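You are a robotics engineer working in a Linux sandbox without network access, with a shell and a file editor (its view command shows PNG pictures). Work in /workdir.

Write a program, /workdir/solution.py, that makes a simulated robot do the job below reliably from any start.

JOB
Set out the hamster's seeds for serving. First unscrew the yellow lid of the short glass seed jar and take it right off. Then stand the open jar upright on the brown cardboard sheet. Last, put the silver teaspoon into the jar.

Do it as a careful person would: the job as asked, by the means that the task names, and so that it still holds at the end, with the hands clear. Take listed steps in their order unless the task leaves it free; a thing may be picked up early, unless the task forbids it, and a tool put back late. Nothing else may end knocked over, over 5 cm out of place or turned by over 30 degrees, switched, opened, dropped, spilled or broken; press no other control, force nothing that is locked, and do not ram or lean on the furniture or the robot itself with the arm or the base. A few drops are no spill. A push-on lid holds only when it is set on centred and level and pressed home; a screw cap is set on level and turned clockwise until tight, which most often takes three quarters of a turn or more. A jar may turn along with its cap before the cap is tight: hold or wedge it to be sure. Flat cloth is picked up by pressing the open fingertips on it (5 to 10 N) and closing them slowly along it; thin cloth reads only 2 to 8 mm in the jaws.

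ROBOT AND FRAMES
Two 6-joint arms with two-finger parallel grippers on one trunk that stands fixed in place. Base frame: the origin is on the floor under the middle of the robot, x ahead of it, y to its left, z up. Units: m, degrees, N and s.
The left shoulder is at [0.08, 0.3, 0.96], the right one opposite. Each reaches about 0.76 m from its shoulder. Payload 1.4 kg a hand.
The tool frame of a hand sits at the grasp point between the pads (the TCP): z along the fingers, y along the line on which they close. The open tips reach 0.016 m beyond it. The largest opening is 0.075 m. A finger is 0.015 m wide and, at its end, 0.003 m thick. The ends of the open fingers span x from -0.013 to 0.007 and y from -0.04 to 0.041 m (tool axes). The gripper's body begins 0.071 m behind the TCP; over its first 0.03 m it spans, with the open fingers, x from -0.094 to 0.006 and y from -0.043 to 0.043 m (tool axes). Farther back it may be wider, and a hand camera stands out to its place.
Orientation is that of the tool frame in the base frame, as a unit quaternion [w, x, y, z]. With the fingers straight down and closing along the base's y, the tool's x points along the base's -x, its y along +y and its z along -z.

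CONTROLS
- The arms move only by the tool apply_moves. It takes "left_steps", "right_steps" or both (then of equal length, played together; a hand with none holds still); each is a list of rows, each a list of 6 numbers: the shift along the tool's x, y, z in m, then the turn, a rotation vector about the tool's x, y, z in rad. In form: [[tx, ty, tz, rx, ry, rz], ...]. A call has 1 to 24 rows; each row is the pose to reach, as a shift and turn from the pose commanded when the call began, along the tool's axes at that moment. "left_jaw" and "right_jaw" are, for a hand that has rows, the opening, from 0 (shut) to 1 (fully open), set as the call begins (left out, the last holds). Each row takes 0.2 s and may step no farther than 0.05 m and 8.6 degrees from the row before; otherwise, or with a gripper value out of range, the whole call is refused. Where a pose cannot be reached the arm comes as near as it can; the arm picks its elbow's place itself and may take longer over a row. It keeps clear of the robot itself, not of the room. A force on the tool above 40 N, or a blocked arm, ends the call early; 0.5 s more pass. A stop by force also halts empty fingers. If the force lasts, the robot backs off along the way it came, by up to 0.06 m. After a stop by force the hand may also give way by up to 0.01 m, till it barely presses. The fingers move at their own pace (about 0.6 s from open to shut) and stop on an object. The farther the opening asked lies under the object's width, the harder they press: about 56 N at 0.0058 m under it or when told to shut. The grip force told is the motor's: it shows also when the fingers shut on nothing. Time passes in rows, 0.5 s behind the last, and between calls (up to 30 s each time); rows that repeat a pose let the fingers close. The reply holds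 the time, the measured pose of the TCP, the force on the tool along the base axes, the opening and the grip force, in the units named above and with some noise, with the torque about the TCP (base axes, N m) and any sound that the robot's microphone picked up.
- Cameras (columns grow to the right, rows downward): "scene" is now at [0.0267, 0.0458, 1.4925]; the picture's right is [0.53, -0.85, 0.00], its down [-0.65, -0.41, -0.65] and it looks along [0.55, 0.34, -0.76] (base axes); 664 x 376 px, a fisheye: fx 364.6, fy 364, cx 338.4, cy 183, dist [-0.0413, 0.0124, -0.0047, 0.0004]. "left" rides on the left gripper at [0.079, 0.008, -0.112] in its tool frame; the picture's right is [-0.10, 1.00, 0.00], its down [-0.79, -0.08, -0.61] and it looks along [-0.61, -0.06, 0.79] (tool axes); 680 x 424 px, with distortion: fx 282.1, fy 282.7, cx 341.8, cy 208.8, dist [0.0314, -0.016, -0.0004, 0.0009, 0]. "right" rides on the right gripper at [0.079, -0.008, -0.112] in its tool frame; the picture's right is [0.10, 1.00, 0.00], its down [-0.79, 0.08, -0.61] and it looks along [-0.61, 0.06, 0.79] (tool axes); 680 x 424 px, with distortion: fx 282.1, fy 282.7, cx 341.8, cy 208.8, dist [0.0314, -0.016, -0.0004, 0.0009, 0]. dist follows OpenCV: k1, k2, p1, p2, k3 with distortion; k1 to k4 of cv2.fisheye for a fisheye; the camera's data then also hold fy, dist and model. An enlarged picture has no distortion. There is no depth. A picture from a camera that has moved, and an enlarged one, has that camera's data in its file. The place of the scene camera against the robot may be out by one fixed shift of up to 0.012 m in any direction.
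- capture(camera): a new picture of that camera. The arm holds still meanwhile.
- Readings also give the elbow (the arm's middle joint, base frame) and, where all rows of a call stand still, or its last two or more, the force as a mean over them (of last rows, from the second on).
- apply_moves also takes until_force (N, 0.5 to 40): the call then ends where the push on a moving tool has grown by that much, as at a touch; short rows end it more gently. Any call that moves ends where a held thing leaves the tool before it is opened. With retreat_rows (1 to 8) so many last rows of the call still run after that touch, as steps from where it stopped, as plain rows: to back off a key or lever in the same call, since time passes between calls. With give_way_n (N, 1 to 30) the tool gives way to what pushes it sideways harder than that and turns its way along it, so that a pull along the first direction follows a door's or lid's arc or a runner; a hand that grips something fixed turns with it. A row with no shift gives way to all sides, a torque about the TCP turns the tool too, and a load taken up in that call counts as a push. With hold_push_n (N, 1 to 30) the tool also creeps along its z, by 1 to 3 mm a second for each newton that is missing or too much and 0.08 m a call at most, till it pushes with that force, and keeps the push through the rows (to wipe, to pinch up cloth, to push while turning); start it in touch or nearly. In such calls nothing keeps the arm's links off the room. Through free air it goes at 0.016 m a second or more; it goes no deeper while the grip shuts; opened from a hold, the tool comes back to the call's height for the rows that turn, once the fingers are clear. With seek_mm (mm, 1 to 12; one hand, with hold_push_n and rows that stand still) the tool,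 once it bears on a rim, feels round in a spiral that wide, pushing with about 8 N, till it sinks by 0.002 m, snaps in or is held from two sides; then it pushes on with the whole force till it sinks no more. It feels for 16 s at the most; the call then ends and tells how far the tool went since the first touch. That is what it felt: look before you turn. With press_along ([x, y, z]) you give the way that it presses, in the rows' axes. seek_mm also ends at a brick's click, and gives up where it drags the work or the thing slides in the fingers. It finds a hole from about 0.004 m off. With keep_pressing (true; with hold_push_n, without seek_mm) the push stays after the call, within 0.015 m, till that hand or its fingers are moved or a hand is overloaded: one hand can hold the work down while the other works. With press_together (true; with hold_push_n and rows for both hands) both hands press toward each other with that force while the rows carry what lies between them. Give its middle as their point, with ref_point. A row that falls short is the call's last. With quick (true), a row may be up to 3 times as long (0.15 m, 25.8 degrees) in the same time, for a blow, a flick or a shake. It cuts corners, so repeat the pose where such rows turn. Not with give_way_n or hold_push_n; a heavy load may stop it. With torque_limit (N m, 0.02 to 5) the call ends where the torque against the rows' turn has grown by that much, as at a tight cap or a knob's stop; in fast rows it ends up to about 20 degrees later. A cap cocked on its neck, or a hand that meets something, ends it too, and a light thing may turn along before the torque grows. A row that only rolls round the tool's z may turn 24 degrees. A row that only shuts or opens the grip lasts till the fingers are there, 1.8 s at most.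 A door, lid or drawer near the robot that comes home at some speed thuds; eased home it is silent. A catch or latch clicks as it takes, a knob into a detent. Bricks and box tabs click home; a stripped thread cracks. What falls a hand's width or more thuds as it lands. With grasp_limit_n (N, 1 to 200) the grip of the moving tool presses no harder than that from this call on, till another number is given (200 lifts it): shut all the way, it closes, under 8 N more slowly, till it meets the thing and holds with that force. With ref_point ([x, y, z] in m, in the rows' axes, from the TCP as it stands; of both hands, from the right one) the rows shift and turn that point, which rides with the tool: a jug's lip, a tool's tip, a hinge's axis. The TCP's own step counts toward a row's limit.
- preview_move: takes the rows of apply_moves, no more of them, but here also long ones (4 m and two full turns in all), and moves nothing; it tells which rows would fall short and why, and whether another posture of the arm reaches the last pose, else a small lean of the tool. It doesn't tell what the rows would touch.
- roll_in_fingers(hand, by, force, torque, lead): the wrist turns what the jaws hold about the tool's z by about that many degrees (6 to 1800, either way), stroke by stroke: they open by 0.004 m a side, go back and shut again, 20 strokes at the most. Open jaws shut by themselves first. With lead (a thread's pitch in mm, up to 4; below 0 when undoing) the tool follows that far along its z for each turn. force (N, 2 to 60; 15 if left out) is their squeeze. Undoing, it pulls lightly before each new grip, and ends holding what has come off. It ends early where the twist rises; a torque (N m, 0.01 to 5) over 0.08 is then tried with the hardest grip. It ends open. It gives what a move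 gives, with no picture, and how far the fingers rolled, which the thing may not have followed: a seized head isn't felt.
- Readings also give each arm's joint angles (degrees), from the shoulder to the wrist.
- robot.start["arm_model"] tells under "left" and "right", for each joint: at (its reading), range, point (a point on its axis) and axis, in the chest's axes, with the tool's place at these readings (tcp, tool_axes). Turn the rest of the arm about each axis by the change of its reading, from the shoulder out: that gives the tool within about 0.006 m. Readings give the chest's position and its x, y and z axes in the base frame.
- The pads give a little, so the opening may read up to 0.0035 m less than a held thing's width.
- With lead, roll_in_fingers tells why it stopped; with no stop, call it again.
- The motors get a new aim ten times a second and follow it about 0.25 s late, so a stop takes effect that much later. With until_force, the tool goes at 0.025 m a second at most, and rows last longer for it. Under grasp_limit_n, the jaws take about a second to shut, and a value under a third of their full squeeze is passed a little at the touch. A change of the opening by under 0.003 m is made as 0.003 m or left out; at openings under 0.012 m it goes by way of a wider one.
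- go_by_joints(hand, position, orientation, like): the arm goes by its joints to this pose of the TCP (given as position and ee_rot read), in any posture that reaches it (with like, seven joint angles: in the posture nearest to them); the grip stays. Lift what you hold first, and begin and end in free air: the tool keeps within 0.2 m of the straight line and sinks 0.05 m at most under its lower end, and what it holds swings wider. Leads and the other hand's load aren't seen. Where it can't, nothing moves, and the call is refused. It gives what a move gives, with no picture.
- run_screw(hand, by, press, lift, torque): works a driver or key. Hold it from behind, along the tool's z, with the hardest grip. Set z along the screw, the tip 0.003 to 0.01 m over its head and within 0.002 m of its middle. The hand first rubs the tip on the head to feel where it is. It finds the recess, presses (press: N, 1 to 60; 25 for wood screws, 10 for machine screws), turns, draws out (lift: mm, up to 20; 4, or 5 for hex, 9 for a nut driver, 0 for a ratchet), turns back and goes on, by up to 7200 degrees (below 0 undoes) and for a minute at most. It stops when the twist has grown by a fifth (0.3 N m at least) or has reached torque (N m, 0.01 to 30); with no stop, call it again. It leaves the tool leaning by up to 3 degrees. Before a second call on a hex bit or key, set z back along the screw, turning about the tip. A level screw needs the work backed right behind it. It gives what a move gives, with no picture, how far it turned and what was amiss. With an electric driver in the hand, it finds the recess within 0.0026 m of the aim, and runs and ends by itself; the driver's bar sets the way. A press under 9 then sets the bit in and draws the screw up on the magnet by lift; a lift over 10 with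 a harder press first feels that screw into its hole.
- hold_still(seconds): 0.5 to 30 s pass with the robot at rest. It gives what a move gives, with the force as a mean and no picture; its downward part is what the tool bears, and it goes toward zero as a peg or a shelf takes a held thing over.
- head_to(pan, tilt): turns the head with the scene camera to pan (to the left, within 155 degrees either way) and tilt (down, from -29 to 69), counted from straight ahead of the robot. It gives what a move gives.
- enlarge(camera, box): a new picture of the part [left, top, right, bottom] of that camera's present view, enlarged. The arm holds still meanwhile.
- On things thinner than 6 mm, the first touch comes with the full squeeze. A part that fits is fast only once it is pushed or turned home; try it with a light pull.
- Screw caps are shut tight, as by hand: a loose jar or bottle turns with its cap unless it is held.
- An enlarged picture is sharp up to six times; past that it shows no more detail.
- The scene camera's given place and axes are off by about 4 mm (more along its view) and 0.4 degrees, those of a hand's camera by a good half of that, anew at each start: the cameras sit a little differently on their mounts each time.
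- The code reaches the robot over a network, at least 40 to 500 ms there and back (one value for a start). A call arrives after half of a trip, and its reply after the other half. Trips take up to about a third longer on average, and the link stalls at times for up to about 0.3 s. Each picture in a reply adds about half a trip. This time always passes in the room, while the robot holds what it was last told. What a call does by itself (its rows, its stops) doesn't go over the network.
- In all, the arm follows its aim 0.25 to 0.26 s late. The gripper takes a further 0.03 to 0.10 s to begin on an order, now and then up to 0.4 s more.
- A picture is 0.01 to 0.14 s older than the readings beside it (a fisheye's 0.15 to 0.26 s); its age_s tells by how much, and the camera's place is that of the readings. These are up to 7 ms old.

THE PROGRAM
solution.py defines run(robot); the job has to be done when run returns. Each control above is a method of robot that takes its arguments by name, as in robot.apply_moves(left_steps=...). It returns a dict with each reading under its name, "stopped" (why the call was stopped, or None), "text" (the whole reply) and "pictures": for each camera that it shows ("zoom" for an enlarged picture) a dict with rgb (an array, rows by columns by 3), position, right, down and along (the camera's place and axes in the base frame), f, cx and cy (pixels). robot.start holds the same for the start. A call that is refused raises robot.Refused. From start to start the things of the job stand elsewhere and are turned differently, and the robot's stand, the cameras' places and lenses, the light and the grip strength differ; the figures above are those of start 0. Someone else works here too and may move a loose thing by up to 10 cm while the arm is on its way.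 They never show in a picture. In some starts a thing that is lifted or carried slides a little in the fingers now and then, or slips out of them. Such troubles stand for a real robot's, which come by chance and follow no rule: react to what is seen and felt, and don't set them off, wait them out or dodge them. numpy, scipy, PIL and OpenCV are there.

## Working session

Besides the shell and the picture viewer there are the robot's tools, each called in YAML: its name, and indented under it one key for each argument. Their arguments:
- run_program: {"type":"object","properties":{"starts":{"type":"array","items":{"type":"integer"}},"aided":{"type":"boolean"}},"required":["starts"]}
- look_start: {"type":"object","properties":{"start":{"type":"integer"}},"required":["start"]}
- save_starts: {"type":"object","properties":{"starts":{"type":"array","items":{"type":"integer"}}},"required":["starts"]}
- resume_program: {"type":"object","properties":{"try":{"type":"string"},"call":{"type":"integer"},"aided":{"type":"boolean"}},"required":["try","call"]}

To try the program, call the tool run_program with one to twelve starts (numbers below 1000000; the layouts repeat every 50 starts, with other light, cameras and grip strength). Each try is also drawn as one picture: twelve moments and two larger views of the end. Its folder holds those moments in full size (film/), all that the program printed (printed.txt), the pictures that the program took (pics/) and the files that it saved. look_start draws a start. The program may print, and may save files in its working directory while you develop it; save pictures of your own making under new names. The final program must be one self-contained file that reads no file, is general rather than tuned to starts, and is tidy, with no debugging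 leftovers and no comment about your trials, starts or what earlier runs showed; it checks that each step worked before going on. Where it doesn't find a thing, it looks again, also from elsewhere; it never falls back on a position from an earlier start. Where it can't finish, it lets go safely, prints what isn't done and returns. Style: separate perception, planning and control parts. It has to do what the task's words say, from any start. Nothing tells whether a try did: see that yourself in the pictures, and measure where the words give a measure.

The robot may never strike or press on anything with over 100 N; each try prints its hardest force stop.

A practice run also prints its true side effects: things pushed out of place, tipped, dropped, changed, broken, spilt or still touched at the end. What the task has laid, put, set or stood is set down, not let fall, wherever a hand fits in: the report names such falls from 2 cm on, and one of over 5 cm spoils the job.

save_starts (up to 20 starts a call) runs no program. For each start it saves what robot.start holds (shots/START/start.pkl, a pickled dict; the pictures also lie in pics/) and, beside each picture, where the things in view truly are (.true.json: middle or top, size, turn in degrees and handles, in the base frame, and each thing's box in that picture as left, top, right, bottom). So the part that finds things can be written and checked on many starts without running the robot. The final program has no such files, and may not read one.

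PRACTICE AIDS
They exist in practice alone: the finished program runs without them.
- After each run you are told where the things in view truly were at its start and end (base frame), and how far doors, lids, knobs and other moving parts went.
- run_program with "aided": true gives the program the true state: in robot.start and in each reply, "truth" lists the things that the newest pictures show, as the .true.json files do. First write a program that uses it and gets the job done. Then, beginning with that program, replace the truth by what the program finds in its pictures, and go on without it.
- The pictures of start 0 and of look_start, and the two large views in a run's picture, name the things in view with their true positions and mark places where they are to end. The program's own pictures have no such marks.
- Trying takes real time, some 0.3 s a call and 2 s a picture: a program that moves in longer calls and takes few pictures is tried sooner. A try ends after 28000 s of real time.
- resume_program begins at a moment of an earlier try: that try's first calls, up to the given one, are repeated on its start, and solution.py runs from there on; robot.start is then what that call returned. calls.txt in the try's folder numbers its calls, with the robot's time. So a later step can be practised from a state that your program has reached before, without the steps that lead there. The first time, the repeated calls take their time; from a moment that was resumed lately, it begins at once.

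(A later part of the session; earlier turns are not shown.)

```bash
cd /workdir; cat src/d_planning.py
```

```text
# ======================================================================= planning

PARKED = {hand: Pose(np.array([0.27, y, 0.95]), tool_axes(0, 90)) for hand, y in zip(HANDS, (0.42, -0.40))}
FINGERTIP = np.array([-0.002, 0.0, 0.014])
TRUNK_FRONT, TRUNK_TOP = 0.175, 0.85
# Where a hand stops to look on its way to a grip: so far back along the fingers, and so far up.
BODY_STOPS = ((0.14, 0.0), (0.085, 0.0), (0.05, 0.0))
HOLD_STOPS = ((0.08, 0.11), (0.08, 0.0), (0.05, 0.0))
LID_STOPS = ((0.13, 0.015), (0.085, 0.0), (0.05, 0.0))
LID_GRIP_HEIGHT, LID_LIFT, LID_JAWS = 0.099, 0.04, 0.07
HOVER = 0.025

Load = namedtuple("Load", "name pose width")  # a held thing: its pose in the tool frame and the jaws' opening
Opening = namedtuple("Opening", "hold lid_grip first last")  # the lid is swung between two headings
Insertion = namedtuple("Insertion", "axes depth cost")  # the spoon's axes as it goes into the jar, and how deep

LOAD_BALLS = {"jar": np.array([(0, 0, z, JAR_RADIUS) for z in (0.04, 0.07)]),
              "lid": np.c_[ring(0.02, 0.008, np.arange(0, 360, 45)), np.full(8, 0.008)],
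              "spoon": SPOON_BALLS}
POSTS = {  # upright cylinders (x, y, top, radius) that cover a standing thing
    "jar": np.array([(0, 0, LID_TOP, JAR_RADIUS)]),
    "lid": np.array([(0, 0, 0.016, LID_RADIUS)]),
    "sheet": np.c_[box((-0.042, 0, 0.042), (-0.029, 0.029), (SHEET_THICKNESS,)), np.full(6, 0.032)],
    "spoon": np.maximum(SPOON_BALLS + [0, 0, 0.002, 0], [-1, 0, 0, 0.008]),
}


class Grip(namedtuple("Grip", "hand heading pitch height")):
    """A way to take the jar or its lid."""

    def pose(self, foot):
        return Pose(foot + self.height * UP - 0.003 * level(self.heading), tool_axes(self.heading, self.pitch))

    def stops(self, foot, stops):
        return [shifted(backed(self.pose(foot), back), up * UP) for back, up in stops]


class Pinch(namedtuple("Pinch", "hand along skew pitch backward")):
    """A way to take the lying spoon: where along it, how far askew, and whether the bowl points to the wrist."""

    @property
    def opening(self):
        return 0.065 if self.along > 0.02 else 0.04

    def pose(self, spoon):
        R = spoon.R @ tool_axes(180 * self.backward + self.skew, self.pitch)
        return Pose(placed(spoon, np.array([self.along, 0, 0.003])) - R @ FINGERTIP, R)

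    def lookouts(self, spoon):
        """Poses from which the hand's camera has the whole spoon in view, the steepest first."""
        axes = [self._replace(pitch=pitch).pose(spoon).R for pitch in np.linspace(max(self.pitch, 80), self.pitch, 4)]
        return [Pose(spoon.p + R @ [0.025, 0, -0.12], R) for R in axes]

    def held(self):
        """The spoon's pose in the tool frame once the pads have squared it up."""
        lying = Pose(np.zeros(3), np.eye(3))
        return relative(self._replace(skew=0).pose(lying), lying)


def ball_gap(a, b):
    return (np.linalg.norm(a[:, None, :3] - b[:, :3], axis=2) - a[:, None, 3] - b[:, 3]).min()


def corner_gap(outward, radii):
    """How far balls lie from a solid corner, given how far their middles lie beyond each of its faces."""
    return (np.linalg.norm(np.maximum(outward, 0), axis=-1) + np.minimum(outward.max(-1), 0) - radii).min()


def longest_run(values, step):
    """The ends of the longest stretch of values that follow each other by `step`."""
    runs = np.split(np.array(values), np.flatnonzero(np.diff(values) != step) + 1)
    run = max(runs, key=len)
    return (run[0], run[-1]) if len(run) else (0, 0)


def spoon_in_jar(insertion, foot, depth):
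    """The spoon's pose with its tip so far below the jar's mouth, leaning as much over the rim as into the jar."""
    down = insertion.axes[:, 0]
    tip = foot + (JAR_HEIGHT - depth) * UP + max(depth, 0) / 2 * down * [1, 1, 0] / -down[2]
    return Pose(tip - insertion.axes @ SPOON_TIP, insertion.axes)


def holding(thing, held):
    """The tool's pose that gives a held thing this pose."""
    R = thing.R @ held.R.T
    return Pose(thing.p - R @ held.p, R)


class Room:
    """What the arms have to keep clear of: the table, the known things on it and all other clutter."""

    CELL = 0.01

    def __init__(self, belief):
        self.belief, self.things, self.field = belief, set(), np.ones((1, 1, 1))

    def map_clutter(self, heights):
        solid = heights.T[..., None] > np.arange(0.5, 40) * self.CELL
        if solid.any():
            self.field = (ndimage.distance_transform_edt(~solid) - 0.5) * self.CELL

    def spot(self, xy):
        return at(xy, self.belief["table"][2])

    def inland(self, points):
        return within(self.belief.pose("table"), points)[..., :2].min()

    def table_gap(self, balls):
        return corner_gap(within(self.belief.pose("table"), balls[:, :3]) * [-1, -1, 1], balls[:, 3])

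    def thing_gap(self, balls, without=()):
        cells = (balls[:, :3] - self.spot(WORK_AREA[0])) / self.CELL
        gaps = [(ndimage.map_coordinates(self.field, cells.T, order=1, mode="nearest") - balls[:, 3]).min()]
        for name in self.things.difference(without):
            posts = placed(self.belief.pose(name), POSTS[name])
            aside = np.linalg.norm(balls[:, None, :2] - posts[:, :2], axis=2) - posts[:, 3]
            gaps.append(corner_gap(np.stack([aside, balls[:, None, 2] - posts[:, 2]], -1), balls[:, None, 3]))
        return min(gaps)

    def room_around(self, points, without=()):
        """How far places on the table lie from anything on it."""
        points = np.atleast_2d(points)
        return self.thing_gap(np.c_[points[:, :2], np.tile([self.belief["table"][2], 0], (len(points), 1))], without)

    def spots(self, step):
        grid = [self.spot(xy) for xy in itertools.product(*(np.arange(*span, step) for span in WORK_AREA.T))]
        return [spot for spot in grid if self.inland(spot) > 0.05]


class Planner:
    """Chooses grips, places and ways that the arms can reach without touching anything else."""

    def __init__(self, rig, room):
        self.rig, self.room, self.belief = rig, room, room.belief
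        self.failed = []  # hands and poses of grips that came to nothing, and are not to be tried again

    # ---- postures

    def balls(self, hand, q, pose, opening):
        return np.vstack([placed(pose, hand_balls(opening)), arm_balls(self.rig.arms[hand].kinematics, q)])

    def other_arm(self, hand):
        other = HANDS[hand == "left"]
        return self.balls(other, self.rig.joints(other), self.rig.pose(other), self.rig.opening(other))

    def clearance(self, hand, q, pose, opening, other, without=(), load=None):
        """The least room that a posture leaves; fingertips and loads may rest on the table."""
        balls = self.balls(hand, q, pose, opening)
        resting = np.linalg.norm(balls[:, :3] - pose.p, axis=1) < 0.032 + opening / 4
        if load:
            balls = np.vstack([balls, placed(chained(pose, load.pose), LOAD_BALLS[load.name])])
            resting = np.pad(resting, (0, len(balls) - len(resting)), constant_values=True)
        outer = balls[np.linalg.norm(balls[:, :3] - self.rig.arms[hand].kinematics.base, axis=1) > 0.16]
        return min(self.room.table_gap(balls[~resting]), self.room.table_gap(balls[resting] * [1, 1, 1, 0]) + 0.012,
                   self.room.thing_gap(balls, without) - 0.002, ball_gap(balls, other) - 0.006,
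                   corner_gap(outer[:, [0, 2]] - [TRUNK_FRONT, TRUNK_TOP], outer[:, 3]))

    def fits(self, hand, poses, opening=JAW_SPAN, without=(), other=None, load=None, margin=0.005, least_slack=3):
        """Whether the hand can be at each of these poses."""
        arm, postures = self.rig.arms[hand], []
        for pose in poses:
            if arm.kinematics.inverse(pose)[1] < 0 or any(
                    hand == who and np.less(gap(pose, where), (0.015, 3)).all() for who, where in self.failed):
                return False
            q, slack = arm.joints_for(self.belief, pose)
            if slack < least_slack:
                return False
            postures.append(q)
        other = self.other_arm(hand) if other is None else other
        return all(self.clearance(hand, q, pose, opening, other, without, load) > margin
                   for q, pose in zip(postures, poses))

    def headings(self, hand, place, widest=60):
        """Headings for a hand at a place, the straightest first."""
        straight_on = heading_of(place - self.rig.arms[hand].kinematics.base)
        return [straight_on + turn_by for turn_by in sorted(range(-widest, widest + 1, 10), key=abs)]

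    def route(self, hand, goal):
        """Joint postures that lead clear of everything to a pose."""
        arm, other = self.rig.arms[hand], self.other_arm(hand)
        opening, load = self.rig.opening(hand), self.rig.loads.get(hand)
        ends = [self.rig.pose(hand), goal]
        inward = [unit((arm.kinematics.base - end.p) * [1, 1, 0]) for end in ends]
        poses = [*ends, PARKED[hand], *(shifted(end, up * UP + back * way) for end, way in zip(ends, inward)
                                        for up, back in ((0.05, 0), (0.11, 0), (0.11, 0.06), (0.18, 0.08)))]
        solved = [arm.joints_for(self.belief, pose) for pose in poses]
        if solved[1][1] < 0:
            raise Trouble(f"the {hand} hand cannot reach its goal")
        stops = [self.rig.joints(hand), solved[1][0], *(q for q, slack in solved[2:] if slack > 1)]
        stops += [q - [0, raised, 0, 0, 0, 0] for q in stops[:2] for raised in (12, 25)]
        tight = [self.clearance(hand, q, end, opening, other, load=load) - 0.004 for q, end in zip(stops, ends)]

        def is_clear(q):
            pose = arm.corrector(q, arm.kinematics.forward(q))(self.belief)
            needed = min([0.025, *(room for room, end in zip(tight, ends) if gap(pose, end)[0] < 0.12)])
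            return self.clearance(hand, q, pose, opening, other, load=load) > needed

        queue, reached = [(0.0, [0])], set()
        while queue:
            cost, way = heapq.heappop(queue)
            if way[-1] in reached or (len(way) > 1 and not all(map(is_clear, arm.sweep(*(stops[i] for i in way[-2:]))))):
                continue
            if way[-1] == 1:
                return [q for a, b in zip(way, way[1:]) for q in arm.sweep(stops[a], stops[b])]
            reached.add(way[-1])
            for i in set(range(len(stops))) - reached:
                heapq.heappush(queue, (cost + 5 + np.linalg.norm(stops[i] - stops[way[-1]]), way + [i]))
        raise Trouble(f"there is no clear way for the {hand} hand")

    # ---- carrying the jar

    def body_grip(self, hand, foot, pitch, stops):
        grips = (Grip(hand, heading, pitch, 0.055) for heading in self.headings(hand, foot))
        return next((grip for grip in grips
                     if self.fits(hand, grip.stops(foot, ((0, 0), (0, 0.04), *stops)), without={"jar"})), None)

    def jar_grip(self, start, end):
        """A grip with which one hand can take the jar at one place and stand it at another."""
        def farthest(hand):
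            return np.linalg.norm([start, end] - self.rig.arms[hand].kinematics.base, axis=1).max()

        for pitch, hand in itertools.product((35, 42, 28, 50), sorted(HANDS, key=farthest)):
            grip = self.body_grip(hand, start, pitch, BODY_STOPS)
            if grip and self.body_grip(hand, end, pitch, BODY_STOPS[1:]):
                return grip
        return None

    def carry(self, grip, start, end):
        """Tool poses that take the held jar just over the table, round other things if they can, else over them."""
        last = self.body_grip(grip.hand, end, grip.pitch, BODY_STOPS[1:])
        if not last:
            raise Trouble("the jar's new place is out of reach")
        ignored = {"jar", "sheet"}
        needed = min(JAR_RADIUS + 0.015, *(self.room.room_around(p, ignored) - 0.002 for p in (start, end)))
        bends = sorted([(start + end) / 2, *self.room.spots(0.03)],
                       key=lambda p: np.linalg.norm(p - start) + np.linalg.norm(p - end))
        for rise, choices in ((0.012, bends[:120]), (0.032, bends[:30])):
            for bend in choices:
                feet = np.vstack([np.linspace(start, bend, 8), np.linspace(bend, end, 8)[1:]])
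                feet[:, 2] = max(start[2], end[2]) + rise
                if self.room.room_around(feet, ignored if rise < 0.02 else self.room.things) < needed:
                    continue
                gone = np.r_[0, np.cumsum(np.linalg.norm(np.diff(feet, axis=0), axis=1))]
                poses = [grip._replace(heading=grip.heading + (last.heading - grip.heading) * part).pose(foot)
                         for foot, part in zip(feet, gone / (gone[-1] + 1e-9))]
                if self.fits(grip.hand, poses, without={"jar"}, margin=0.003):
                    return poses, last
        raise Trouble("there is no way to carry the jar")

    def place_on_sheet(self):
        """The free place nearest to the sheet's middle, or None."""
        sheet = self.belief.pose("sheet")
        offsets = box(np.linspace(-0.024, 0.024, 7), np.linspace(-0.01, 0.01, 3), (SHEET_THICKNESS,))
        places = placed(sheet, offsets[np.argsort(np.linalg.norm(offsets, axis=1))])
        return next((p for p in places if self.room.inland(p) > 0.04
                     and self.room.room_around(p, {"jar", "sheet"}) > JAR_RADIUS + 0.008), None)

    # ---- opening the jar

    def opening(self, foot):
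        """How the right hand can hold the jar low down, its camera beside the table, while the left swings the lid."""
        holds = [Grip("right", heading, 6, 0.026) for heading in range(92, 0, -4)]
        holds = [hold for hold in holds
                 if self.fits("right", hold.stops(foot, ((0, 0), *HOLD_STOPS)), without={"jar"}, margin=0.009)][:2]
        plans = []
        for pitch in (30, 22) if holds else ():
            swept = {}
            for heading in range(-150, 60, 5):
                pose = Grip("left", heading, pitch, LID_GRIP_HEIGHT).pose(foot)
                if self.fits("left", [pose, shifted(pose, LID_LIFT * UP)], without={"jar"}, least_slack=18):
                    swept[heading] = self.balls("left", self.rig.arms["left"].joints_for(self.belief, pose)[0], pose, LID_JAWS)
            for hold in holds:
                pose = hold.pose(foot)
                holder = self.balls("right", self.rig.arms["right"].joints_for(self.belief, pose)[0], pose, 2 * JAR_RADIUS)
                first, last = longest_run([h for h, balls in swept.items() if ball_gap(balls, holder) > 0.008], 5)
                spare = max(last - first - 100, 0) / 2
                lid_grip = Grip("left", (first + last) / 2, pitch, LID_GRIP_HEIGHT)
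                if last - first >= 35 and self.fits("left", lid_grip.stops(foot, LID_STOPS), without={"jar"}, other=holder):
                    plans.append((last - first, Opening(hold, lid_grip, first + spare, last - spare)))
            if plans and max(swing for swing, _ in plans) >= 60:
                break
        return max(plans, key=lambda plan: plan[0])[1] if plans else None

    def opening_spot(self, foot, ignored=()):
        """A place near the table's edge where the jar can be opened, and the swing that it allows; or None."""
        table, best = self.belief.pose("table"), None
        spots = [placed(table, np.array([*xy, 0])) for along in np.arange(0.065, 0.33, 0.025)
                 for xy in ((along, 0.065), (0.065, along + 0.025))]
        for spot in sorted(spots, key=lambda p: np.linalg.norm(p - foot)):
            if self.room.room_around(spot, {"jar", *ignored}) < JAR_RADIUS + 0.02 or not self.jar_grip(foot, spot):
                continue
            plan = self.opening(spot)
            if plan and (not best or plan.last - plan.first > best[1] + 5):
                best = spot, plan.last - plan.first
                if best[1] >= 70:
                    break
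        return best

    def lid_place(self, hand):
        """A tool pose that lays the held lid on a free part of the table, out of the jar's way to the sheet."""
        jar, load = self.belief.pose("jar").p, self.rig.loads[hand]
        lane = np.linspace(jar, self.belief.pose("sheet").p, 20)
        for apart in (0.09, 0.0):
            for spot in sorted(self.room.spots(0.025), key=lambda p: np.linalg.norm(p - jar)):
                if (np.linalg.norm(lane - spot, axis=1).min() < apart or np.linalg.norm(spot - jar) < 0.11
                        or self.room.room_around(spot) < LID_RADIUS + 0.035):
                    continue
                for heading in self.headings(hand, spot, 30):
                    pose = Grip(hand, heading, 45, 0.019).pose(spot)
                    if self.fits(hand, [pose, shifted(pose, 0.06 * UP)], load=load, margin=0.004):
                        return pose
        raise Trouble("there is no free place for the lid")

    # ---- the spoon

    def lookout(self, pinch, spoon):
        """A pose to look at the spoon from before this pinch, or None if the pinch can't be made."""
        poses = [shifted(pinch.pose(spoon), up * UP) for up in (0, 2 * HOVER)]
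        if not self.fits(pinch.hand, poses, pinch.opening, {"spoon", "sheet"}, margin=0.002, least_slack=6):
            return None
        return next((pose for pose in pinch.lookouts(spoon)
                     if self.fits(pinch.hand, [pose], without={"spoon"}, margin=0.015, least_slack=6)), None)

    def can_insert(self, hand, held, insertion):
        """Whether the hand can make this insertion, with the bowl in the scene camera's sight on the way."""
        foot, reach = self.belief.pose("jar").p, np.linalg.norm(placed(held, SPOON_TIP) - FINGERTIP)
        spoons = [spoon_in_jar(insertion, foot, depth) for depth in (insertion.depth, -HOVER, insertion.depth / 2)]
        poses = [holding(spoon, held) for spoon in spoons]
        if insertion.depth > reach * -insertion.axes[2, 0] - 0.018 or not self.fits(
                hand, [*poses, backed(poses[0], 0.05)], 0.03, {"spoon"}, margin=0.004):
            return False
        sight = np.linspace(placed(spoons[1], BOWL), self.rig.scene_place, 100)
        arm = self.balls(hand, self.rig.arms[hand].joints_for(self.belief, poses[1])[0], poses[1], 0.01)
        return ball_gap(np.c_[sight, np.zeros(len(sight))], arm) > 0.025

    def insertion(self, hand, held):
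        """The most upright way in which the hand can stand a spoon that it holds like this in the jar, or None."""
        foot, kinematics = self.belief.pose("jar").p, self.rig.arms[hand].kinematics
        for lean, depth in ((0, 0.09), (9, 0.09), (18, 0.086)):
            plans = []
            for azimuth, spin in itertools.product(range(0, 360, 30) if lean else [0], range(0, 360, 12)):
                plan = Insertion(about("z", azimuth) @ about("y", 90 - lean) @ about("x", spin), depth, lean)
                slack = min(kinematics.inverse(holding(spoon_in_jar(plan, foot, d), held))[1] for d in (depth, -HOVER))
                if slack > 7:
                    plans.append(plan._replace(cost=lean - min(slack, 20) / 2))
            for plan in sorted(plans, key=lambda p: p.cost):
                if self.can_insert(hand, held, plan):
                    return plan
        return None

    def serving_pinch(self, spoon, known):
        """The pinch on the handle from which the spoon goes into the jar best, or None; `known` keeps insertions."""
        choices = []
        for hand, backward, pitch in itertools.product(HANDS, (False, True), (70, 60, 80, 50, 90)):
            pinch = Pinch(hand, -0.045, 0, pitch, backward)
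            if self.lookout(pinch, spoon):
                if pinch not in known:
                    known[pinch] = self.insertion(hand, pinch.held())
                if known[pinch]:
                    choices.append((known[pinch].cost + abs(pitch - 70) / 5, pinch))
                    if choices[-1][0] < 0:
                        break
        return min(choices)[1] if choices else None

    def spoon_places(self, pinch, near):
        """Free poses on the table at which the spoon can be laid from this pinch, the nearest first."""
        held = pinch.held()
        for spot in sorted(self.room.spots(0.035), key=lambda p: np.linalg.norm(p - near)):
            if self.room.room_around(spot, {"spoon"}) < 0.04:
                continue
            for heading in self.headings(pinch.hand, spot, 90)[::3]:
                spoon = Pose(spot, about("z", heading + 180 * pinch.backward))
                line, pose = placed(spoon, SPOON_BALLS[:, :3]), holding(spoon, held)
                if (self.room.inland(line) > 0.025 and self.room.room_around(line, {"spoon"}) > 0.04
                        and self.fits(pinch.hand, [pose, shifted(pose, 2 * HOVER * UP)], pinch.opening, {"spoon"}, margin=0.002)):
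                    yield spoon

    def spoon_rest(self, hand):
        """A tool pose that lays the held spoon back on the table."""
        held = self.rig.loads[hand].pose
        axis, along = held.R[:, 0], within(held, FINGERTIP)[0]
        pinch = Pinch(hand, along, 0, np.degrees(np.arctan2(abs(axis[0]), -np.sign(axis[0]) * axis[2])), axis[0] > 0)
        for spoon in self.spoon_places(pinch._replace(pitch=max(pinch.pitch, 46)), self.rig.pose(hand).p):
            return pinch._replace(pitch=max(pinch.pitch, 46)).pose(spoon)
        raise Trouble("there is no free place for the spoon")

    def spoon_move(self, is_good):
        """A pinch anywhere on the spoon and a better pose to lay it at."""
        spoon = self.belief.pose("spoon")
        pinches = [Pinch(*values) for values in itertools.product(
            HANDS, (-0.02, 0.005, BOWL[0]), (0, -15, 15, -30, 30, -45, 45), (70, 60, 52, 46, 43), (False, True))]
        pinches.sort(key=lambda p: abs(p.skew) + (70 - p.pitch) / 2 + 25 * (p.along > 0.02))
        for pinch in itertools.islice((p for p in pinches if self.lookout(p, spoon)), 6):
            for place in itertools.islice(self.spoon_places(pinch, self.room.spot((0.44, 0.0))), 60):
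                if is_good(place):
                    return pinch, place
        raise Trouble("the spoon cannot be laid anywhere better")
```

```bash
cd /workdir; cat src/e_control.py
```

```text
# ======================================================================= control

FRICTION_BAND = np.array([0.15, 0.55, 0.5, 0.3, 0.3, 0.25])  # degrees by which a moving joint trails its aim


class Stopped(Trouble):
    """A move ended early."""


class Rig:
    """The robot with its latest readings, moved and looked through in true (believed) coordinates."""

    def __init__(self, robot, belief):
        self.robot, self.belief, self.state = robot, belief, robot.start
        chest = np.array(robot.start["chest position"])
        self.arms = {hand: ArmModel(hand, Kinematics(robot.start["arm_model"][hand], chest), belief)
                     for hand in HANDS}
        self.lead = {hand: np.zeros(6) for hand in HANDS}
        self.loads = {}
        self.scene_place = np.array(robot.start["pictures"]["scene"]["position"])

    def call(self, name, **arguments):
        before = {hand: self.joints(hand) for hand in HANDS}
        try:
            reply = getattr(self.robot, name)(**arguments)
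        except self.robot.Refused as refusal:
            raise Trouble(f"{name} was refused: {refusal}") from refusal
        if "left_position" in reply:
            self.state = reply
            for hand in HANDS:
                self.arms[hand].travelled(self.belief, np.abs(self.joints(hand) - before[hand]).max())
        return reply

    # ---- readings

    def joints(self, hand):
        return np.array(self.state[f"{hand}_joint angles"])[self.arms[hand].kinematics.real]

    def reading(self, hand):
        w, x, y, z = self.state[f"{hand}_ee_rot"]
        return Pose(np.array(self.state[f"{hand}_position"]), Rotation.from_quat([x, y, z, w]).as_matrix())

    def true_pose(self, hand):
        """The tool's true pose as a function of the belief."""
        return self.arms[hand].corrector(self.joints(hand), self.reading(hand))

    def pose(self, hand):
        return self.true_pose(hand)(self.belief)

    def opening(self, hand):
        return self.state[f"{hand}_grip_width"]

    # ---- pictures

    def hand_view(self, hand):
        picture = self.call("capture", camera=hand)["pictures"][hand]
        arm, read, true_pose = self.arms[hand], self.reading(hand), self.true_pose(hand)

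        def correct(belief, told):
            return chained(true_pose(belief), nudged(relative(read, told), belief[arm.mount]))
        return self.past_robot(View(picture, correct, arm.names), own=hand)

    def scene_view(self, box=None):
        if box is None:
            picture = self.call("capture", camera="scene")["pictures"]["scene"]
        else:
            picture = self.call("enlarge", camera="scene", box=box)["pictures"]["zoom"]
        self.scene_place = np.array(picture["position"])
        return self.past_robot(View(picture, lambda belief, told: nudged(told, belief["scene"]), ["scene"]))

    def past_robot(self, view, own=None):
        parts, balls = [], []
        for hand in HANDS:
            pose, opening, load = self.pose(hand), self.opening(hand), self.loads.get(hand)
            parts += [placed(pose, part) for part in hand_parts(opening)]
            if load and load.name != "spoon":
                parts += [placed(chained(pose, load.pose), part) for part in SHAPES[load.name]]
            if hand != own:
                balls += [*placed(pose, hand_balls(opening)[:4]), *arm_balls(self.arms[hand].kinematics, self.joints(hand))]
        return view.behind(self.belief, parts, balls)

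    # ---- moves

    def play(self, hand, postures, **options):
        """Move through joint postures, leading each joint by its friction."""
        kinematics, start = self.arms[hand].kinematics, self.joints(hand)
        lead, aims = self.lead[hand], []
        for q, previous in zip(postures, [start, *postures]):
            lead = np.clip(lead + 5 * (q - previous), -FRICTION_BAND, FRICTION_BAND)
            aims.append(q + lead - self.lead[hand])
        poses = [kinematics.forward(q) for q in aims + aims[-1:]]
        origin, stopped = kinematics.forward(start), None
        while poses and not stopped:
            chunk, poses = poses[:24], poses[24:]
            rows = [np.r_[step.p, turn_vector(step.R)].tolist() for step in (relative(origin, pose) for pose in chunk)]
            reply = self.call("apply_moves", **{f"{hand}_steps": rows}, **options)
            stopped, origin = reply["stopped"], chunk[-1]
        lag = np.zeros(6) if stopped else self.lead[hand] + aims[-1] - self.joints(hand)
        self.lead[hand] = np.clip(lag, -FRICTION_BAND, FRICTION_BAND)
        self.check_load(hand)
        if stopped:
            raise Stopped(f"the {hand} arm was stopped: {stopped}")

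    def check_load(self, hand):
        load = self.loads.get(hand)
        if load and self.opening(hand) < min(0.75 * load.width, load.width - 0.003):
            del self.loads[hand]
            raise Trouble(f"the {load.name} slipped out of the {hand} hand")

    def slide(self, hand, *goals, step=0.02, **options):
        """Move the tool along straight lines through the goals."""
        corners = [self.pose(hand), *goals]
        solved = [self.arms[hand].joints_for(self.belief, pose)
                  for a, b in zip(corners, corners[1:]) for pose in straight(a, b, step)]
        if min(slack for _, slack in solved) < -6:
            raise Trouble(f"the {hand} hand cannot reach its goal")
        self.play(hand, [q for q, _ in solved], **options)

    def settle(self, hand, goal, near=0.0015):
        """Go to a goal close by, and take out what friction and load leave between the tool and it."""
        for attempt in range(6):
            distance, angle = gap(self.pose(hand), goal)
            if distance < near + 0.0006 * attempt and angle < 1.5 + 0.3 * attempt:
                return
            self.slide(hand, goal, step=0.008)

    def lower(self, hand, goal, beyond=0.014):
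        """Bring the tool down to about the goal in small steps, till something bears it. Tells whether it did."""
        stalls = 0
        for _ in range(16):
            height = self.pose(hand).p[2]
            if height < goal.p[2] - beyond:
                break
            aim = max(height - 0.012, goal.p[2] + 0.004) if height > goal.p[2] + 0.01 else height - 0.004
            try:
                self.slide(hand, Pose(at(goal.p, aim), goal.R), step=0.004)
            except Stopped:
                return True
            stalls = stalls + 1 if height - self.pose(hand).p[2] < 0.0013 else 0
            if stalls >= 2:
                return True
        return False

    def take_touch(self, hand):
        """Take in that the fingertips rest on the table."""
        tool, tips = self.true_pose(hand), box((-0.011, 0.006), (0,), (0.016,))
        self.belief.require(lambda b: placed(tool(b), tips)[:, 2:].min(0) - b["table"][2],
                            ["table", *self.arms[hand].names], 0.002)

    def set_jaw(self, hand, opening, force=200.0):
        self.call("apply_moves", **{f"{hand}_steps": [[0.0] * 6] * 2, f"{hand}_jaw": float(opening / JAW_SPAN)},
                  grasp_limit_n=force)
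        return self.opening(hand)

    def grasp(self, hand, name, widths, force=200.0):
        """Shut the jaws, check that they stop on something of the right width, and return that width."""
        if not widths[0] < self.set_jaw(hand, 0.0, force) < widths[1]:
            raise Trouble(f"the {hand} hand missed the {name}")
        return self.opening(hand)
```

```bash
cd /workdir; cat src/f_job.py
```

```text
# ======================================================================= keeping watch

class Watch:
    """Takes pictures and keeps the belief and the room up to date from them."""

    LEAST_SCORE = {"jar": 0.55, "lid": 0.55, "sheet": 0.4, "spoon": 0.55}

    def __init__(self, rig, room, travel):
        self.rig, self.room, self.belief, self.travel = rig, room, room.belief, travel
        self.edges = [EdgeOutline(1, 0.7), EdgeOutline(0, 0.45)]
        self.outlines = {"sheet": SheetOutline(), "jar": LidOutline()}
        self.wide = None
        self.jar_frame = self.bare_jar = None  # a part of the scene around the jar, and its view without the spoon

    @property
    def jar_is_open(self):
        return isinstance(self.outlines["jar"], CollarOutline)

    def box(self, points):
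        """A square of the scene camera's picture that holds these points."""
        pixels, size = self.wide.camera(self.belief).project(points), np.array(self.wide.open.shape[::-1])
        side = int(np.clip(np.ptp(pixels, axis=0).max(), 140, size.min()))
        corner = np.clip((pixels.min(0) + pixels.max(0) - side) / 2, 0, size - side).astype(int)
        return [*corner.tolist(), *(corner + side).tolist()]

    def close_up(self, point):
        return self.rig.scene_view(self.box(point[None]))

    def overview(self, ys=(-0.28, 0.4)):
        return self.rig.scene_view(self.box(box((0.3, 0.8), ys, (self.belief["table"][2],))))

    def views(self, first):
        """One view, then others from nearer by and from the hands, for something that is hard to find."""
        yield first
        yield self.overview((-0.4, 0.0))
        yield self.overview((0.1, 0.55))
        for hand, pitch in itertools.product(HANDS, (85, 60)):
            self.travel(hand, Pose(np.array([0.4, PARKED[hand].p[1] / 3, 0.98]), tool_axes(0, pitch)))
            view = self.rig.hand_view(hand)
            self.look(view)
            self.travel(hand, PARKED[hand])
            yield view

    def past(self, view, names):
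        """The view, with those of the named things that stand on the table hiding what is behind them."""
        return view.behind(self.belief, [placed(self.belief.pose(name), part)
                                         for name in self.room.things.intersection(names) for part in SHAPES[name]])

    def look(self, view):
        """Refine the belief from a view. Tells for each thing in it whether it is where it was believed to be."""
        outlines = [o for name, o in self.outlines.items() if name in self.room.things] + self.edges
        met = {}
        while outlines:
            guess, surprise, shares = fit_outlines(self.belief, view, outlines)
            missed = [o for o, share in shares.items() if share < o.least_share]
            if not missed and surprise < 6:
                self.belief.x, self.belief.P = guess.x, guess.P
                return {**met, **{o.name: True for o in shares}}
            missed = missed or list(shares)[:1]
            met.update({o.name: False for o in missed})
            outlines = [o for o in outlines if o not in missed]
        return met

    def note(self, name, sighting):
        """Take a good sighting as the thing's place."""
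        if sighting.score < self.LEAST_SCORE[name]:
            return False
        self.belief.reset(name, [*sighting.xy, 0, np.radians(sighting.yaw)], [0.015, 0.015, 0.0003, 0.06])
        self.room.things.add(name)
        return True

    def find_jar(self, view):
        sighting, outline = max((sight_shut_jar(view, self.belief), LidOutline()),
                                (sight_open_jar(view, self.belief), CollarOutline()), key=lambda pair: pair[0].score)
        if not self.note("jar", sighting):
            return False
        self.outlines["jar"] = outline
        return True

    def find_sheet(self, view):
        return self.note("sheet", sight_sheet(self.past(view, {"jar"}), self.belief))

    def find_spoon(self, view):
        if not self.note("spoon", sight_spoon(self.past(view, {"jar", "lid"}), self.belief)):
            return False
        if self.measure_spoon(self.close_up(self.belief.pose("spoon").p), 0.04, 0.65) < 0.65:
            self.room.things.discard("spoon")
        return "spoon" in self.room.things

    def measure_spoon(self, view, reach, least):
        """Look for the spoon near its believed place, and refine the belief if it matches that well. Returns the match."""
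        spoon = self.belief.pose("spoon")
        sighting = sight_spoon(self.past(view, {"jar", "lid"}), self.belief, spoon, reach)
        if sighting.score >= least:
            seen = Pose(at(sighting.xy, spoon.p[2]), about("z", sighting.yaw))
            rays = placed(seen, SPOON_ENDS) - view.camera(self.belief).p
            in_camera = rays @ view.camera(self.belief).R

            def misfit(belief):
                camera = view.camera(belief)
                aims = in_camera @ camera.R.T
                ends = placed(belief.pose("spoon"), SPOON_ENDS)
                return ((camera.p + aims * (ends[:, 2:] - camera.p[2]) / aims[:, 2:] - ends) @ seen.R)[:, :2].ravel()
            slant = np.linalg.norm(rays[1]) / -rays[1, 2]
            self.belief.require(misfit, ["spoon", "table", *view.names], [0.02, 0.002, 0.0015 * slant ** 2, 0.002])
        return sighting.score

    def jar_is_on_sheet(self):
        offset = within(self.belief.pose("sheet"), self.belief.pose("jar").p)[:2]
        return bool((np.abs(offset) < SHEET_SIZE / 2 - JAR_RADIUS).all())

    def remember_jar(self):
        self.jar_frame = self.box(self.belief.pose("jar").p[None] + 0.13 * UP)
        self.bare_jar = self.rig.scene_view(self.jar_frame)

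    def spoon_is_in_jar(self):
        return bool(self.bare_jar) and handle_over_jar(self.rig.scene_view(self.jar_frame), self.bare_jar, self.belief) > 0.45

    def survey(self):
        """With both arms out of the way, find the table and all that is on it anew. Returns the main view."""
        if self.wide is None:
            self.rig.call("head_to", pan=5, tilt=57)
            corner = sight_table(self.rig.scene_view(), self.belief)
            if corner is None:
                raise Trouble("the table is not to be seen")
            self.belief.reset("table", [*corner, USUAL_TABLE_HEIGHT, 0], [0.02, 0.02, 0.005, 0.03])
        self.wide = self.rig.scene_view()
        self.room.things.clear()
        main = self.overview()
        for name, find in (("jar", self.find_jar), ("sheet", self.find_sheet)):
            if not any(map(find, self.views(main))):
                raise Trouble(f"the {name} is not to be seen")
        if np.abs(within(self.belief.pose("sheet"), self.belief.pose("jar").p)[:2] / SHEET_SIZE).max() < 0.5:
            self.belief.x[self.belief.index["jar"][2]] = SHEET_THICKNESS
        self.look(main)
        self.look(self.close_up(self.belief.pose("jar").p + 0.06 * UP))
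        if self.jar_is_open:
            self.note("lid", sight_lid(self.past(main, {"jar"}), self.belief))
        self.find_spoon(main)
        self.room.map_clutter(clutter_heights(self.past(self.wide, SHAPES), self.belief))
        return main

    def glance(self):
        """With the arms where they are, check whether the sheet or the spoon has been moved. Tells whether it has."""
        view, moved = self.past(self.overview(), {"jar", "lid"}), False
        for name, sight in (("sheet", sight_sheet), ("spoon", sight_spoon)):
            if name in self.room.things:
                sighting, old = sight(view, self.belief), self.belief.pose(name)
                if sighting.score > 0.65 and np.linalg.norm(sighting.xy - old.p[:2]) > 0.012:
                    moved = self.note(name, sighting)
        self.look(view)
        return moved


# ======================================================================= the job

class Job:
    """Surveys the table, does the next step that is still to do, and starts over until none is left."""

    ROUNDS = 16

    def __init__(self, robot):
        self.belief = Belief()
        self.belief.reset("scene", np.zeros(6), [0.006] * 3 + [0.005] * 3)
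        self.belief.reset("table", [*WORK_AREA[0], USUAL_TABLE_HEIGHT, 0], np.zeros(4))
        self.rig, self.room = Rig(robot, self.belief), Room(self.belief)
        self.planner, self.watch = Planner(self.rig, self.room), Watch(self.rig, self.room, self.travel)
        self.engaged = set()  # hands whose fingers are around something
        self.attempt = None  # the hand and pose of the grip that is being tried
        self.least_swing = 55  # for less, the shut jar is worth moving
        self.undone = "nothing has been done"

    def run(self):
        for _ in range(self.ROUNDS):
            try:
                self.attempt = None
                self.withdraw()
                step = self.next_step(self.watch.survey())
                if step is None:
                    print("Done: the open jar stands on the cardboard sheet with the teaspoon in it.")
                    return
                step()
            except Trouble as trouble:
                print(f"Starting over, as {trouble}.")
                self.planner.failed = [*self.planner.failed, self.attempt] if self.attempt else []
        try:
            self.withdraw()
        except Trouble as trouble:
            print(f"The hands could not be withdrawn, as {trouble}.")
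        print(f"Not finished: {self.undone}.")

    def next_step(self, view):
        if not self.watch.jar_is_open:
            self.undone = "the jar is not open, not on the sheet, and the spoon is not in it"
            return self.open_jar
        if not self.watch.jar_is_on_sheet():
            self.undone = "the open jar is not on the sheet, and the spoon is not in it"
            return self.stand_jar_on_sheet
        self.undone = "the spoon is not in the jar"
        if "spoon" not in self.room.things:
            if self.watch.spoon_is_in_jar():
                return None
            if not any(map(self.watch.find_spoon, self.watch.views(view))):
                raise Trouble("the spoon is not to be seen")
        return self.serve_spoon

    # ---- general moves

    def travel(self, hand, goal):
        self.rig.play(hand, self.planner.route(hand, goal))

    def release(self, hand, opening=JAW_SPAN, back=0.075):
        """Open the jaws and draw the fingers back from what they held."""
        self.rig.loads.pop(hand, None)
        self.rig.set_jaw(hand, opening)
        pose = self.rig.pose(hand)
        self.engaged.discard(hand)
        self.rig.slide(hand, backed(pose, back), step=0.012)

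    def lay_down(self, hand, pose, opening):
        """Lay what the hand holds on the table."""
        load = self.rig.loads[hand]
        self.travel(hand, shifted(pose, HOVER * UP))
        self.rig.lower(hand, pose)
        lying = chained(self.rig.pose(hand), load.pose)
        self.release(hand, opening, 0.05)
        self.watch.note(load.name, Sighting(lying.p[:2], heading_of(lying.R[:, 0]), 1.0))

    def withdraw(self):
        """Set down what is held (on a free place, else straight down), let go, and park both arms."""
        for hand in HANDS:
            held = self.rig.loads[hand].name if hand in self.rig.loads else None
            with contextlib.suppress(Trouble):
                if held == "lid":
                    self.lay_down(hand, self.planner.lid_place(hand), JAW_SPAN)
                elif held == "spoon":
                    self.lay_down(hand, self.planner.spoon_rest(hand), 0.04)
            with contextlib.suppress(Trouble):
                if hand in self.rig.loads:
                    place = chained(self.rig.pose(hand), self.rig.loads[hand].pose).p
                    self.rig.lower(hand, shifted(self.rig.pose(hand), self.room.spot(place) - place))
            if hand in self.engaged:
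                self.release(hand)
        for hand in HANDS:
            if gap(self.rig.pose(hand), PARKED[hand])[0] > 0.03:
                self.travel(hand, PARKED[hand])

    def approach(self, grip, stops):
        """Bring the open fingers around the jar, checking at each stop by the hand's camera where it stands."""
        hand = grip.hand
        if self.rig.opening(hand) < JAW_SPAN - 0.002:
            self.rig.set_jaw(hand, JAW_SPAN)
        sightings = 0
        for i in range(len(stops)):
            stop = grip.stops(self.belief.pose("jar").p, stops)[i]
            (self.rig.slide if i else self.travel)(hand, stop)
            seen = self.watch.look(self.rig.hand_view(hand)).get("jar")
            sightings += bool(seen)
            if not seen and not self.watch.look(self.watch.close_up(self.belief.pose("jar").p + 0.06 * UP)).get("jar", seen is None):
                raise Trouble("the jar is not where it was")
        if not sightings:
            raise Trouble(f"the {hand} hand's camera does not show the jar")
        foot = self.belief.pose("jar").p
        self.rig.settle(hand, grip.stops(foot, stops)[-1])
        self.engaged.add(hand)
        self.rig.slide(hand, grip.pose(foot), step=0.01)
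        self.rig.settle(hand, grip.pose(foot), 0.002)

    # ---- carrying the jar

    def move_jar(self, target):
        """Carry the jar upright, just over the table, to the place that target() gives, and stand it there."""
        grip = self.planner.jar_grip(self.belief.pose("jar").p, target())
        if not grip:
            raise Trouble("no hand can carry the jar to its place")
        hand = grip.hand
        self.attempt = hand, grip.pose(self.belief.pose("jar").p)
        self.approach(grip, BODY_STOPS)
        width = self.rig.grasp(hand, "jar", (0.06, 0.07), 40.0)
        foot = self.belief.pose("jar").p
        self.rig.loads[hand] = Load("jar", relative(self.rig.pose(hand), Pose(foot, np.eye(3))), width)
        self.room.things.discard("jar")
        self.watch.glance()
        for _ in range(3):
            way, grip = self.planner.carry(grip, foot, target())
            self.rig.settle(hand, way[0], 0.004)
            self.rig.slide(hand, *way[1:], step=0.015)
            foot = target()
            if not self.watch.glance():
                break
        self.watch.look(self.rig.hand_view(hand))
        goal = grip.pose(target())
        self.rig.settle(hand, shifted(goal, 0.01 * UP), 0.004)
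        if not self.rig.lower(hand, goal):
            raise Trouble("the jar did not come to stand")
        stands = chained(self.rig.pose(hand), self.rig.loads[hand].pose).p
        self.release(hand)
        self.watch.note("jar", Sighting(stands[:2], 0, 1.0))

    def stand_jar_on_sheet(self):
        def target():
            place = self.planner.place_on_sheet()
            if place is None:
                raise Trouble("something is in the way on the sheet")
            return place

        if self.planner.place_on_sheet() is None and "spoon" in self.room.things:
            self.move_spoon(lambda place: True)
        else:
            self.move_jar(target)

    # ---- opening the jar

    def open_jar(self):
        foot = self.belief.pose("jar").p
        plan = self.planner.opening(foot) if self.room.inland(foot) > 0.05 else None
        if not plan or plan.last - plan.first < self.least_swing:
            spot, swing = self.planner.opening_spot(foot) or (None, 0)
            if swing > (plan.last - plan.first + 10 if plan else 0):
                self.move_jar(lambda: spot)
                self.least_swing = 40
                return
        if not plan:
            return self.move_spoon(lambda place: self.room.inland(place.p) > 0.15)
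        self.attempt = "right", plan.hold.pose(foot)
        self.approach(plan.hold, HOLD_STOPS)
        self.rig.grasp("right", "jar", (0.06, 0.07))
        self.belief.loosen("jar", [0.007, 0.007, 0, 0])
        self.watch.look(self.watch.close_up(foot + 0.06 * UP))
        self.approach(plan.lid_grip, LID_STOPS)
        self.unscrew(plan)
        self.watch.glance()
        self.lay_down("left", self.planner.lid_place("left"), JAW_SPAN)
        self.release("right")

    def unscrew(self, plan):
        """Swing the lid round stroke by stroke, pulling lightly, until it can be lifted off."""
        foot = self.belief.pose("jar").p

        def arc(first, last, rise=0.0, base=0.0):
            count = int(abs(last - first) / 5) + 2
            return [shifted(plan.lid_grip._replace(heading=heading).pose(foot), (base + up) * UP) for heading, up
                    in zip(np.linspace(first, last, count)[1:], np.linspace(0, rise, count)[1:])]

        def spacing():
            return self.rig.pose("left").p[2] - self.rig.pose("right").p[2]

        heading = plan.lid_grip.heading
        for _ in range(int(800 / (plan.last - plan.first)) + 1):
            way = arc(heading, plan.first)
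            self.rig.slide("left", *way)
            self.rig.settle("left", way[-1], 0.002)
            width = self.rig.grasp("left", "lid", (0.049, 0.06))
            gripped, lid = spacing(), relative(self.rig.pose("left"), Pose(foot + LID_BOTTOM * UP, np.eye(3)))
            self.rig.slide("left", *arc(plan.first, plan.last, 0.01, self.rig.pose("left").p[2] - way[-1].p[2]))
            heading = plan.last
            for pulls, parted in enumerate((0.009, 0.022), 1):
                self.rig.slide("left", shifted(self.rig.pose("left"), 0.018 * UP), step=0.006)
                if spacing() - gripped < parted:
                    break
            else:
                self.rig.loads["left"] = Load("lid", lid, width)
                self.rig.settle("left", arc(heading, heading, base=LID_LIFT)[-1], 0.005)
                self.rig.check_load("left")
                self.watch.outlines["jar"] = CollarOutline()
                return
            self.rig.slide("left", shifted(self.rig.pose("left"), -0.02 * pulls * UP), step=0.007)
            self.rig.set_jaw("left", LID_JAWS)
        raise Trouble("the lid does not come off")

    # ---- the spoon

    def take_spoon(self, pinch):
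        hand, lookout = pinch.hand, self.planner.lookout(pinch, self.belief.pose("spoon"))
        self.attempt = hand, pinch.pose(self.belief.pose("spoon"))
        self.rig.set_jaw(hand, JAW_SPAN)
        self.travel(hand, lookout)
        for reach in (0.025, 0.015):
            if self.watch.measure_spoon(self.rig.hand_view(hand), reach, 0.6) < 0.35:
                raise Trouble("the spoon is not where it was")
            goal = pinch.pose(self.belief.pose("spoon"))
            self.rig.set_jaw(hand, pinch.opening)
            self.rig.slide(hand, shifted(goal, HOVER * UP))
            self.rig.settle(hand, shifted(goal, HOVER * UP), 0.003)
        self.engaged.add(hand)
        touched = self.rig.lower(hand, goal, 0.022)
        width = self.rig.grasp(hand, "spoon", (0.0015, 0.045 if pinch.along > 0.02 else 0.014))
        if touched and self.room.room_around(goal.p, {"spoon"}) > pinch.opening / 2:
            self.rig.take_touch(hand)
        self.rig.loads[hand] = Load("spoon", pinch.held(), width)
        self.room.things.discard("spoon")
        self.rig.slide(hand, shifted(self.rig.pose(hand), (HOVER + 0.012) * UP), step=0.008)

    def move_spoon(self, is_good):
        if "spoon" not in self.room.things:
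            raise Trouble("there is no room to work")
        pinch, place = self.planner.spoon_move(is_good)
        self.take_spoon(pinch)
        self.lay_down(pinch.hand, holding(place, pinch.held()), pinch.opening)

    def serve_spoon(self):
        insertions = {}
        pinch = self.planner.serving_pinch(self.belief.pose("spoon"), insertions)
        if not pinch:
            return self.move_spoon(lambda place: self.planner.serving_pinch(place, insertions))
        hand = pinch.hand
        self.watch.remember_jar()
        self.take_spoon(pinch)
        insertion = self.aim_spoon(hand, insertions[pinch])
        foot, held = self.belief.pose("jar").p, self.rig.loads[hand].pose
        way = [holding(spoon_in_jar(insertion, foot, depth), held) for depth in (0, insertion.depth - 0.012, insertion.depth)]
        self.rig.slide(hand, way[0], step=0.008)
        self.rig.settle(hand, way[0], 0.003)
        self.rig.slide(hand, way[1], step=0.005)
        self.rig.lower(hand, way[2], 0.0)
        self.release(hand, 0.035, 0.06)

    def aim_spoon(self, hand, insertion):
        """Hold the spoon's tip over the jar's mouth, measuring in the scene camera how it sits in the fingers."""
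        pinched = self.rig.loads[hand].pose
        self.belief.reset("slip", np.zeros(6), [0.004, 0.001, 0.004, 0.03, 0.12, 0.03])

        def held(belief):
            about_tip = nudged(shifted(pinched, -FINGERTIP), belief["slip"])
            return Pose(FINGERTIP + belief["slip"][:3] + turn(belief["slip"][3:]) @ (pinched.p - FINGERTIP), about_tip.R)

        for attempt in range(5):
            if not self.planner.can_insert(hand, held(self.belief), insertion):
                insertion = self.planner.insertion(hand, held(self.belief)) or insertion
            hover = holding(spoon_in_jar(insertion, self.belief.pose("jar").p, -HOVER), held(self.belief))
            if gap(self.rig.pose(hand), hover)[0] > 0.04:
                self.travel(hand, hover)
            self.rig.settle(hand, hover, 0.003)
            view, tool = self.rig.scene_view(self.watch.jar_frame), self.rig.true_pose(hand)
            if self.watch.look(view).get("jar") is False:
                raise Trouble("the jar is not where it was")
            spoon = chained(tool(self.belief), held(self.belief))
            pixel, score = sight_spoon_aloft(view, self.watch.bare_jar, self.belief, spoon, 0.03)
            if score < 0.4:
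                raise Trouble("the spoon does not show over the jar")
            self.belief.require(lambda b: view.camera(b).project(placed(chained(tool(b), held(b)), BOWL)) - pixel,
                                ["slip", "scene", *self.rig.arms[hand].names], 3.0)
            self.rig.loads[hand] = self.rig.loads[hand]._replace(pose=held(self.belief))
            if gap(spoon, chained(tool(self.belief), held(self.belief)))[0] < 0.004:
                return insertion
            self.belief.loosen("slip", [0.002, 0, 0.002, 0, 0.03, 0])
        raise Trouble("the spoon does not keep still in the fingers")


def run(robot):
    Job(robot).run()
```

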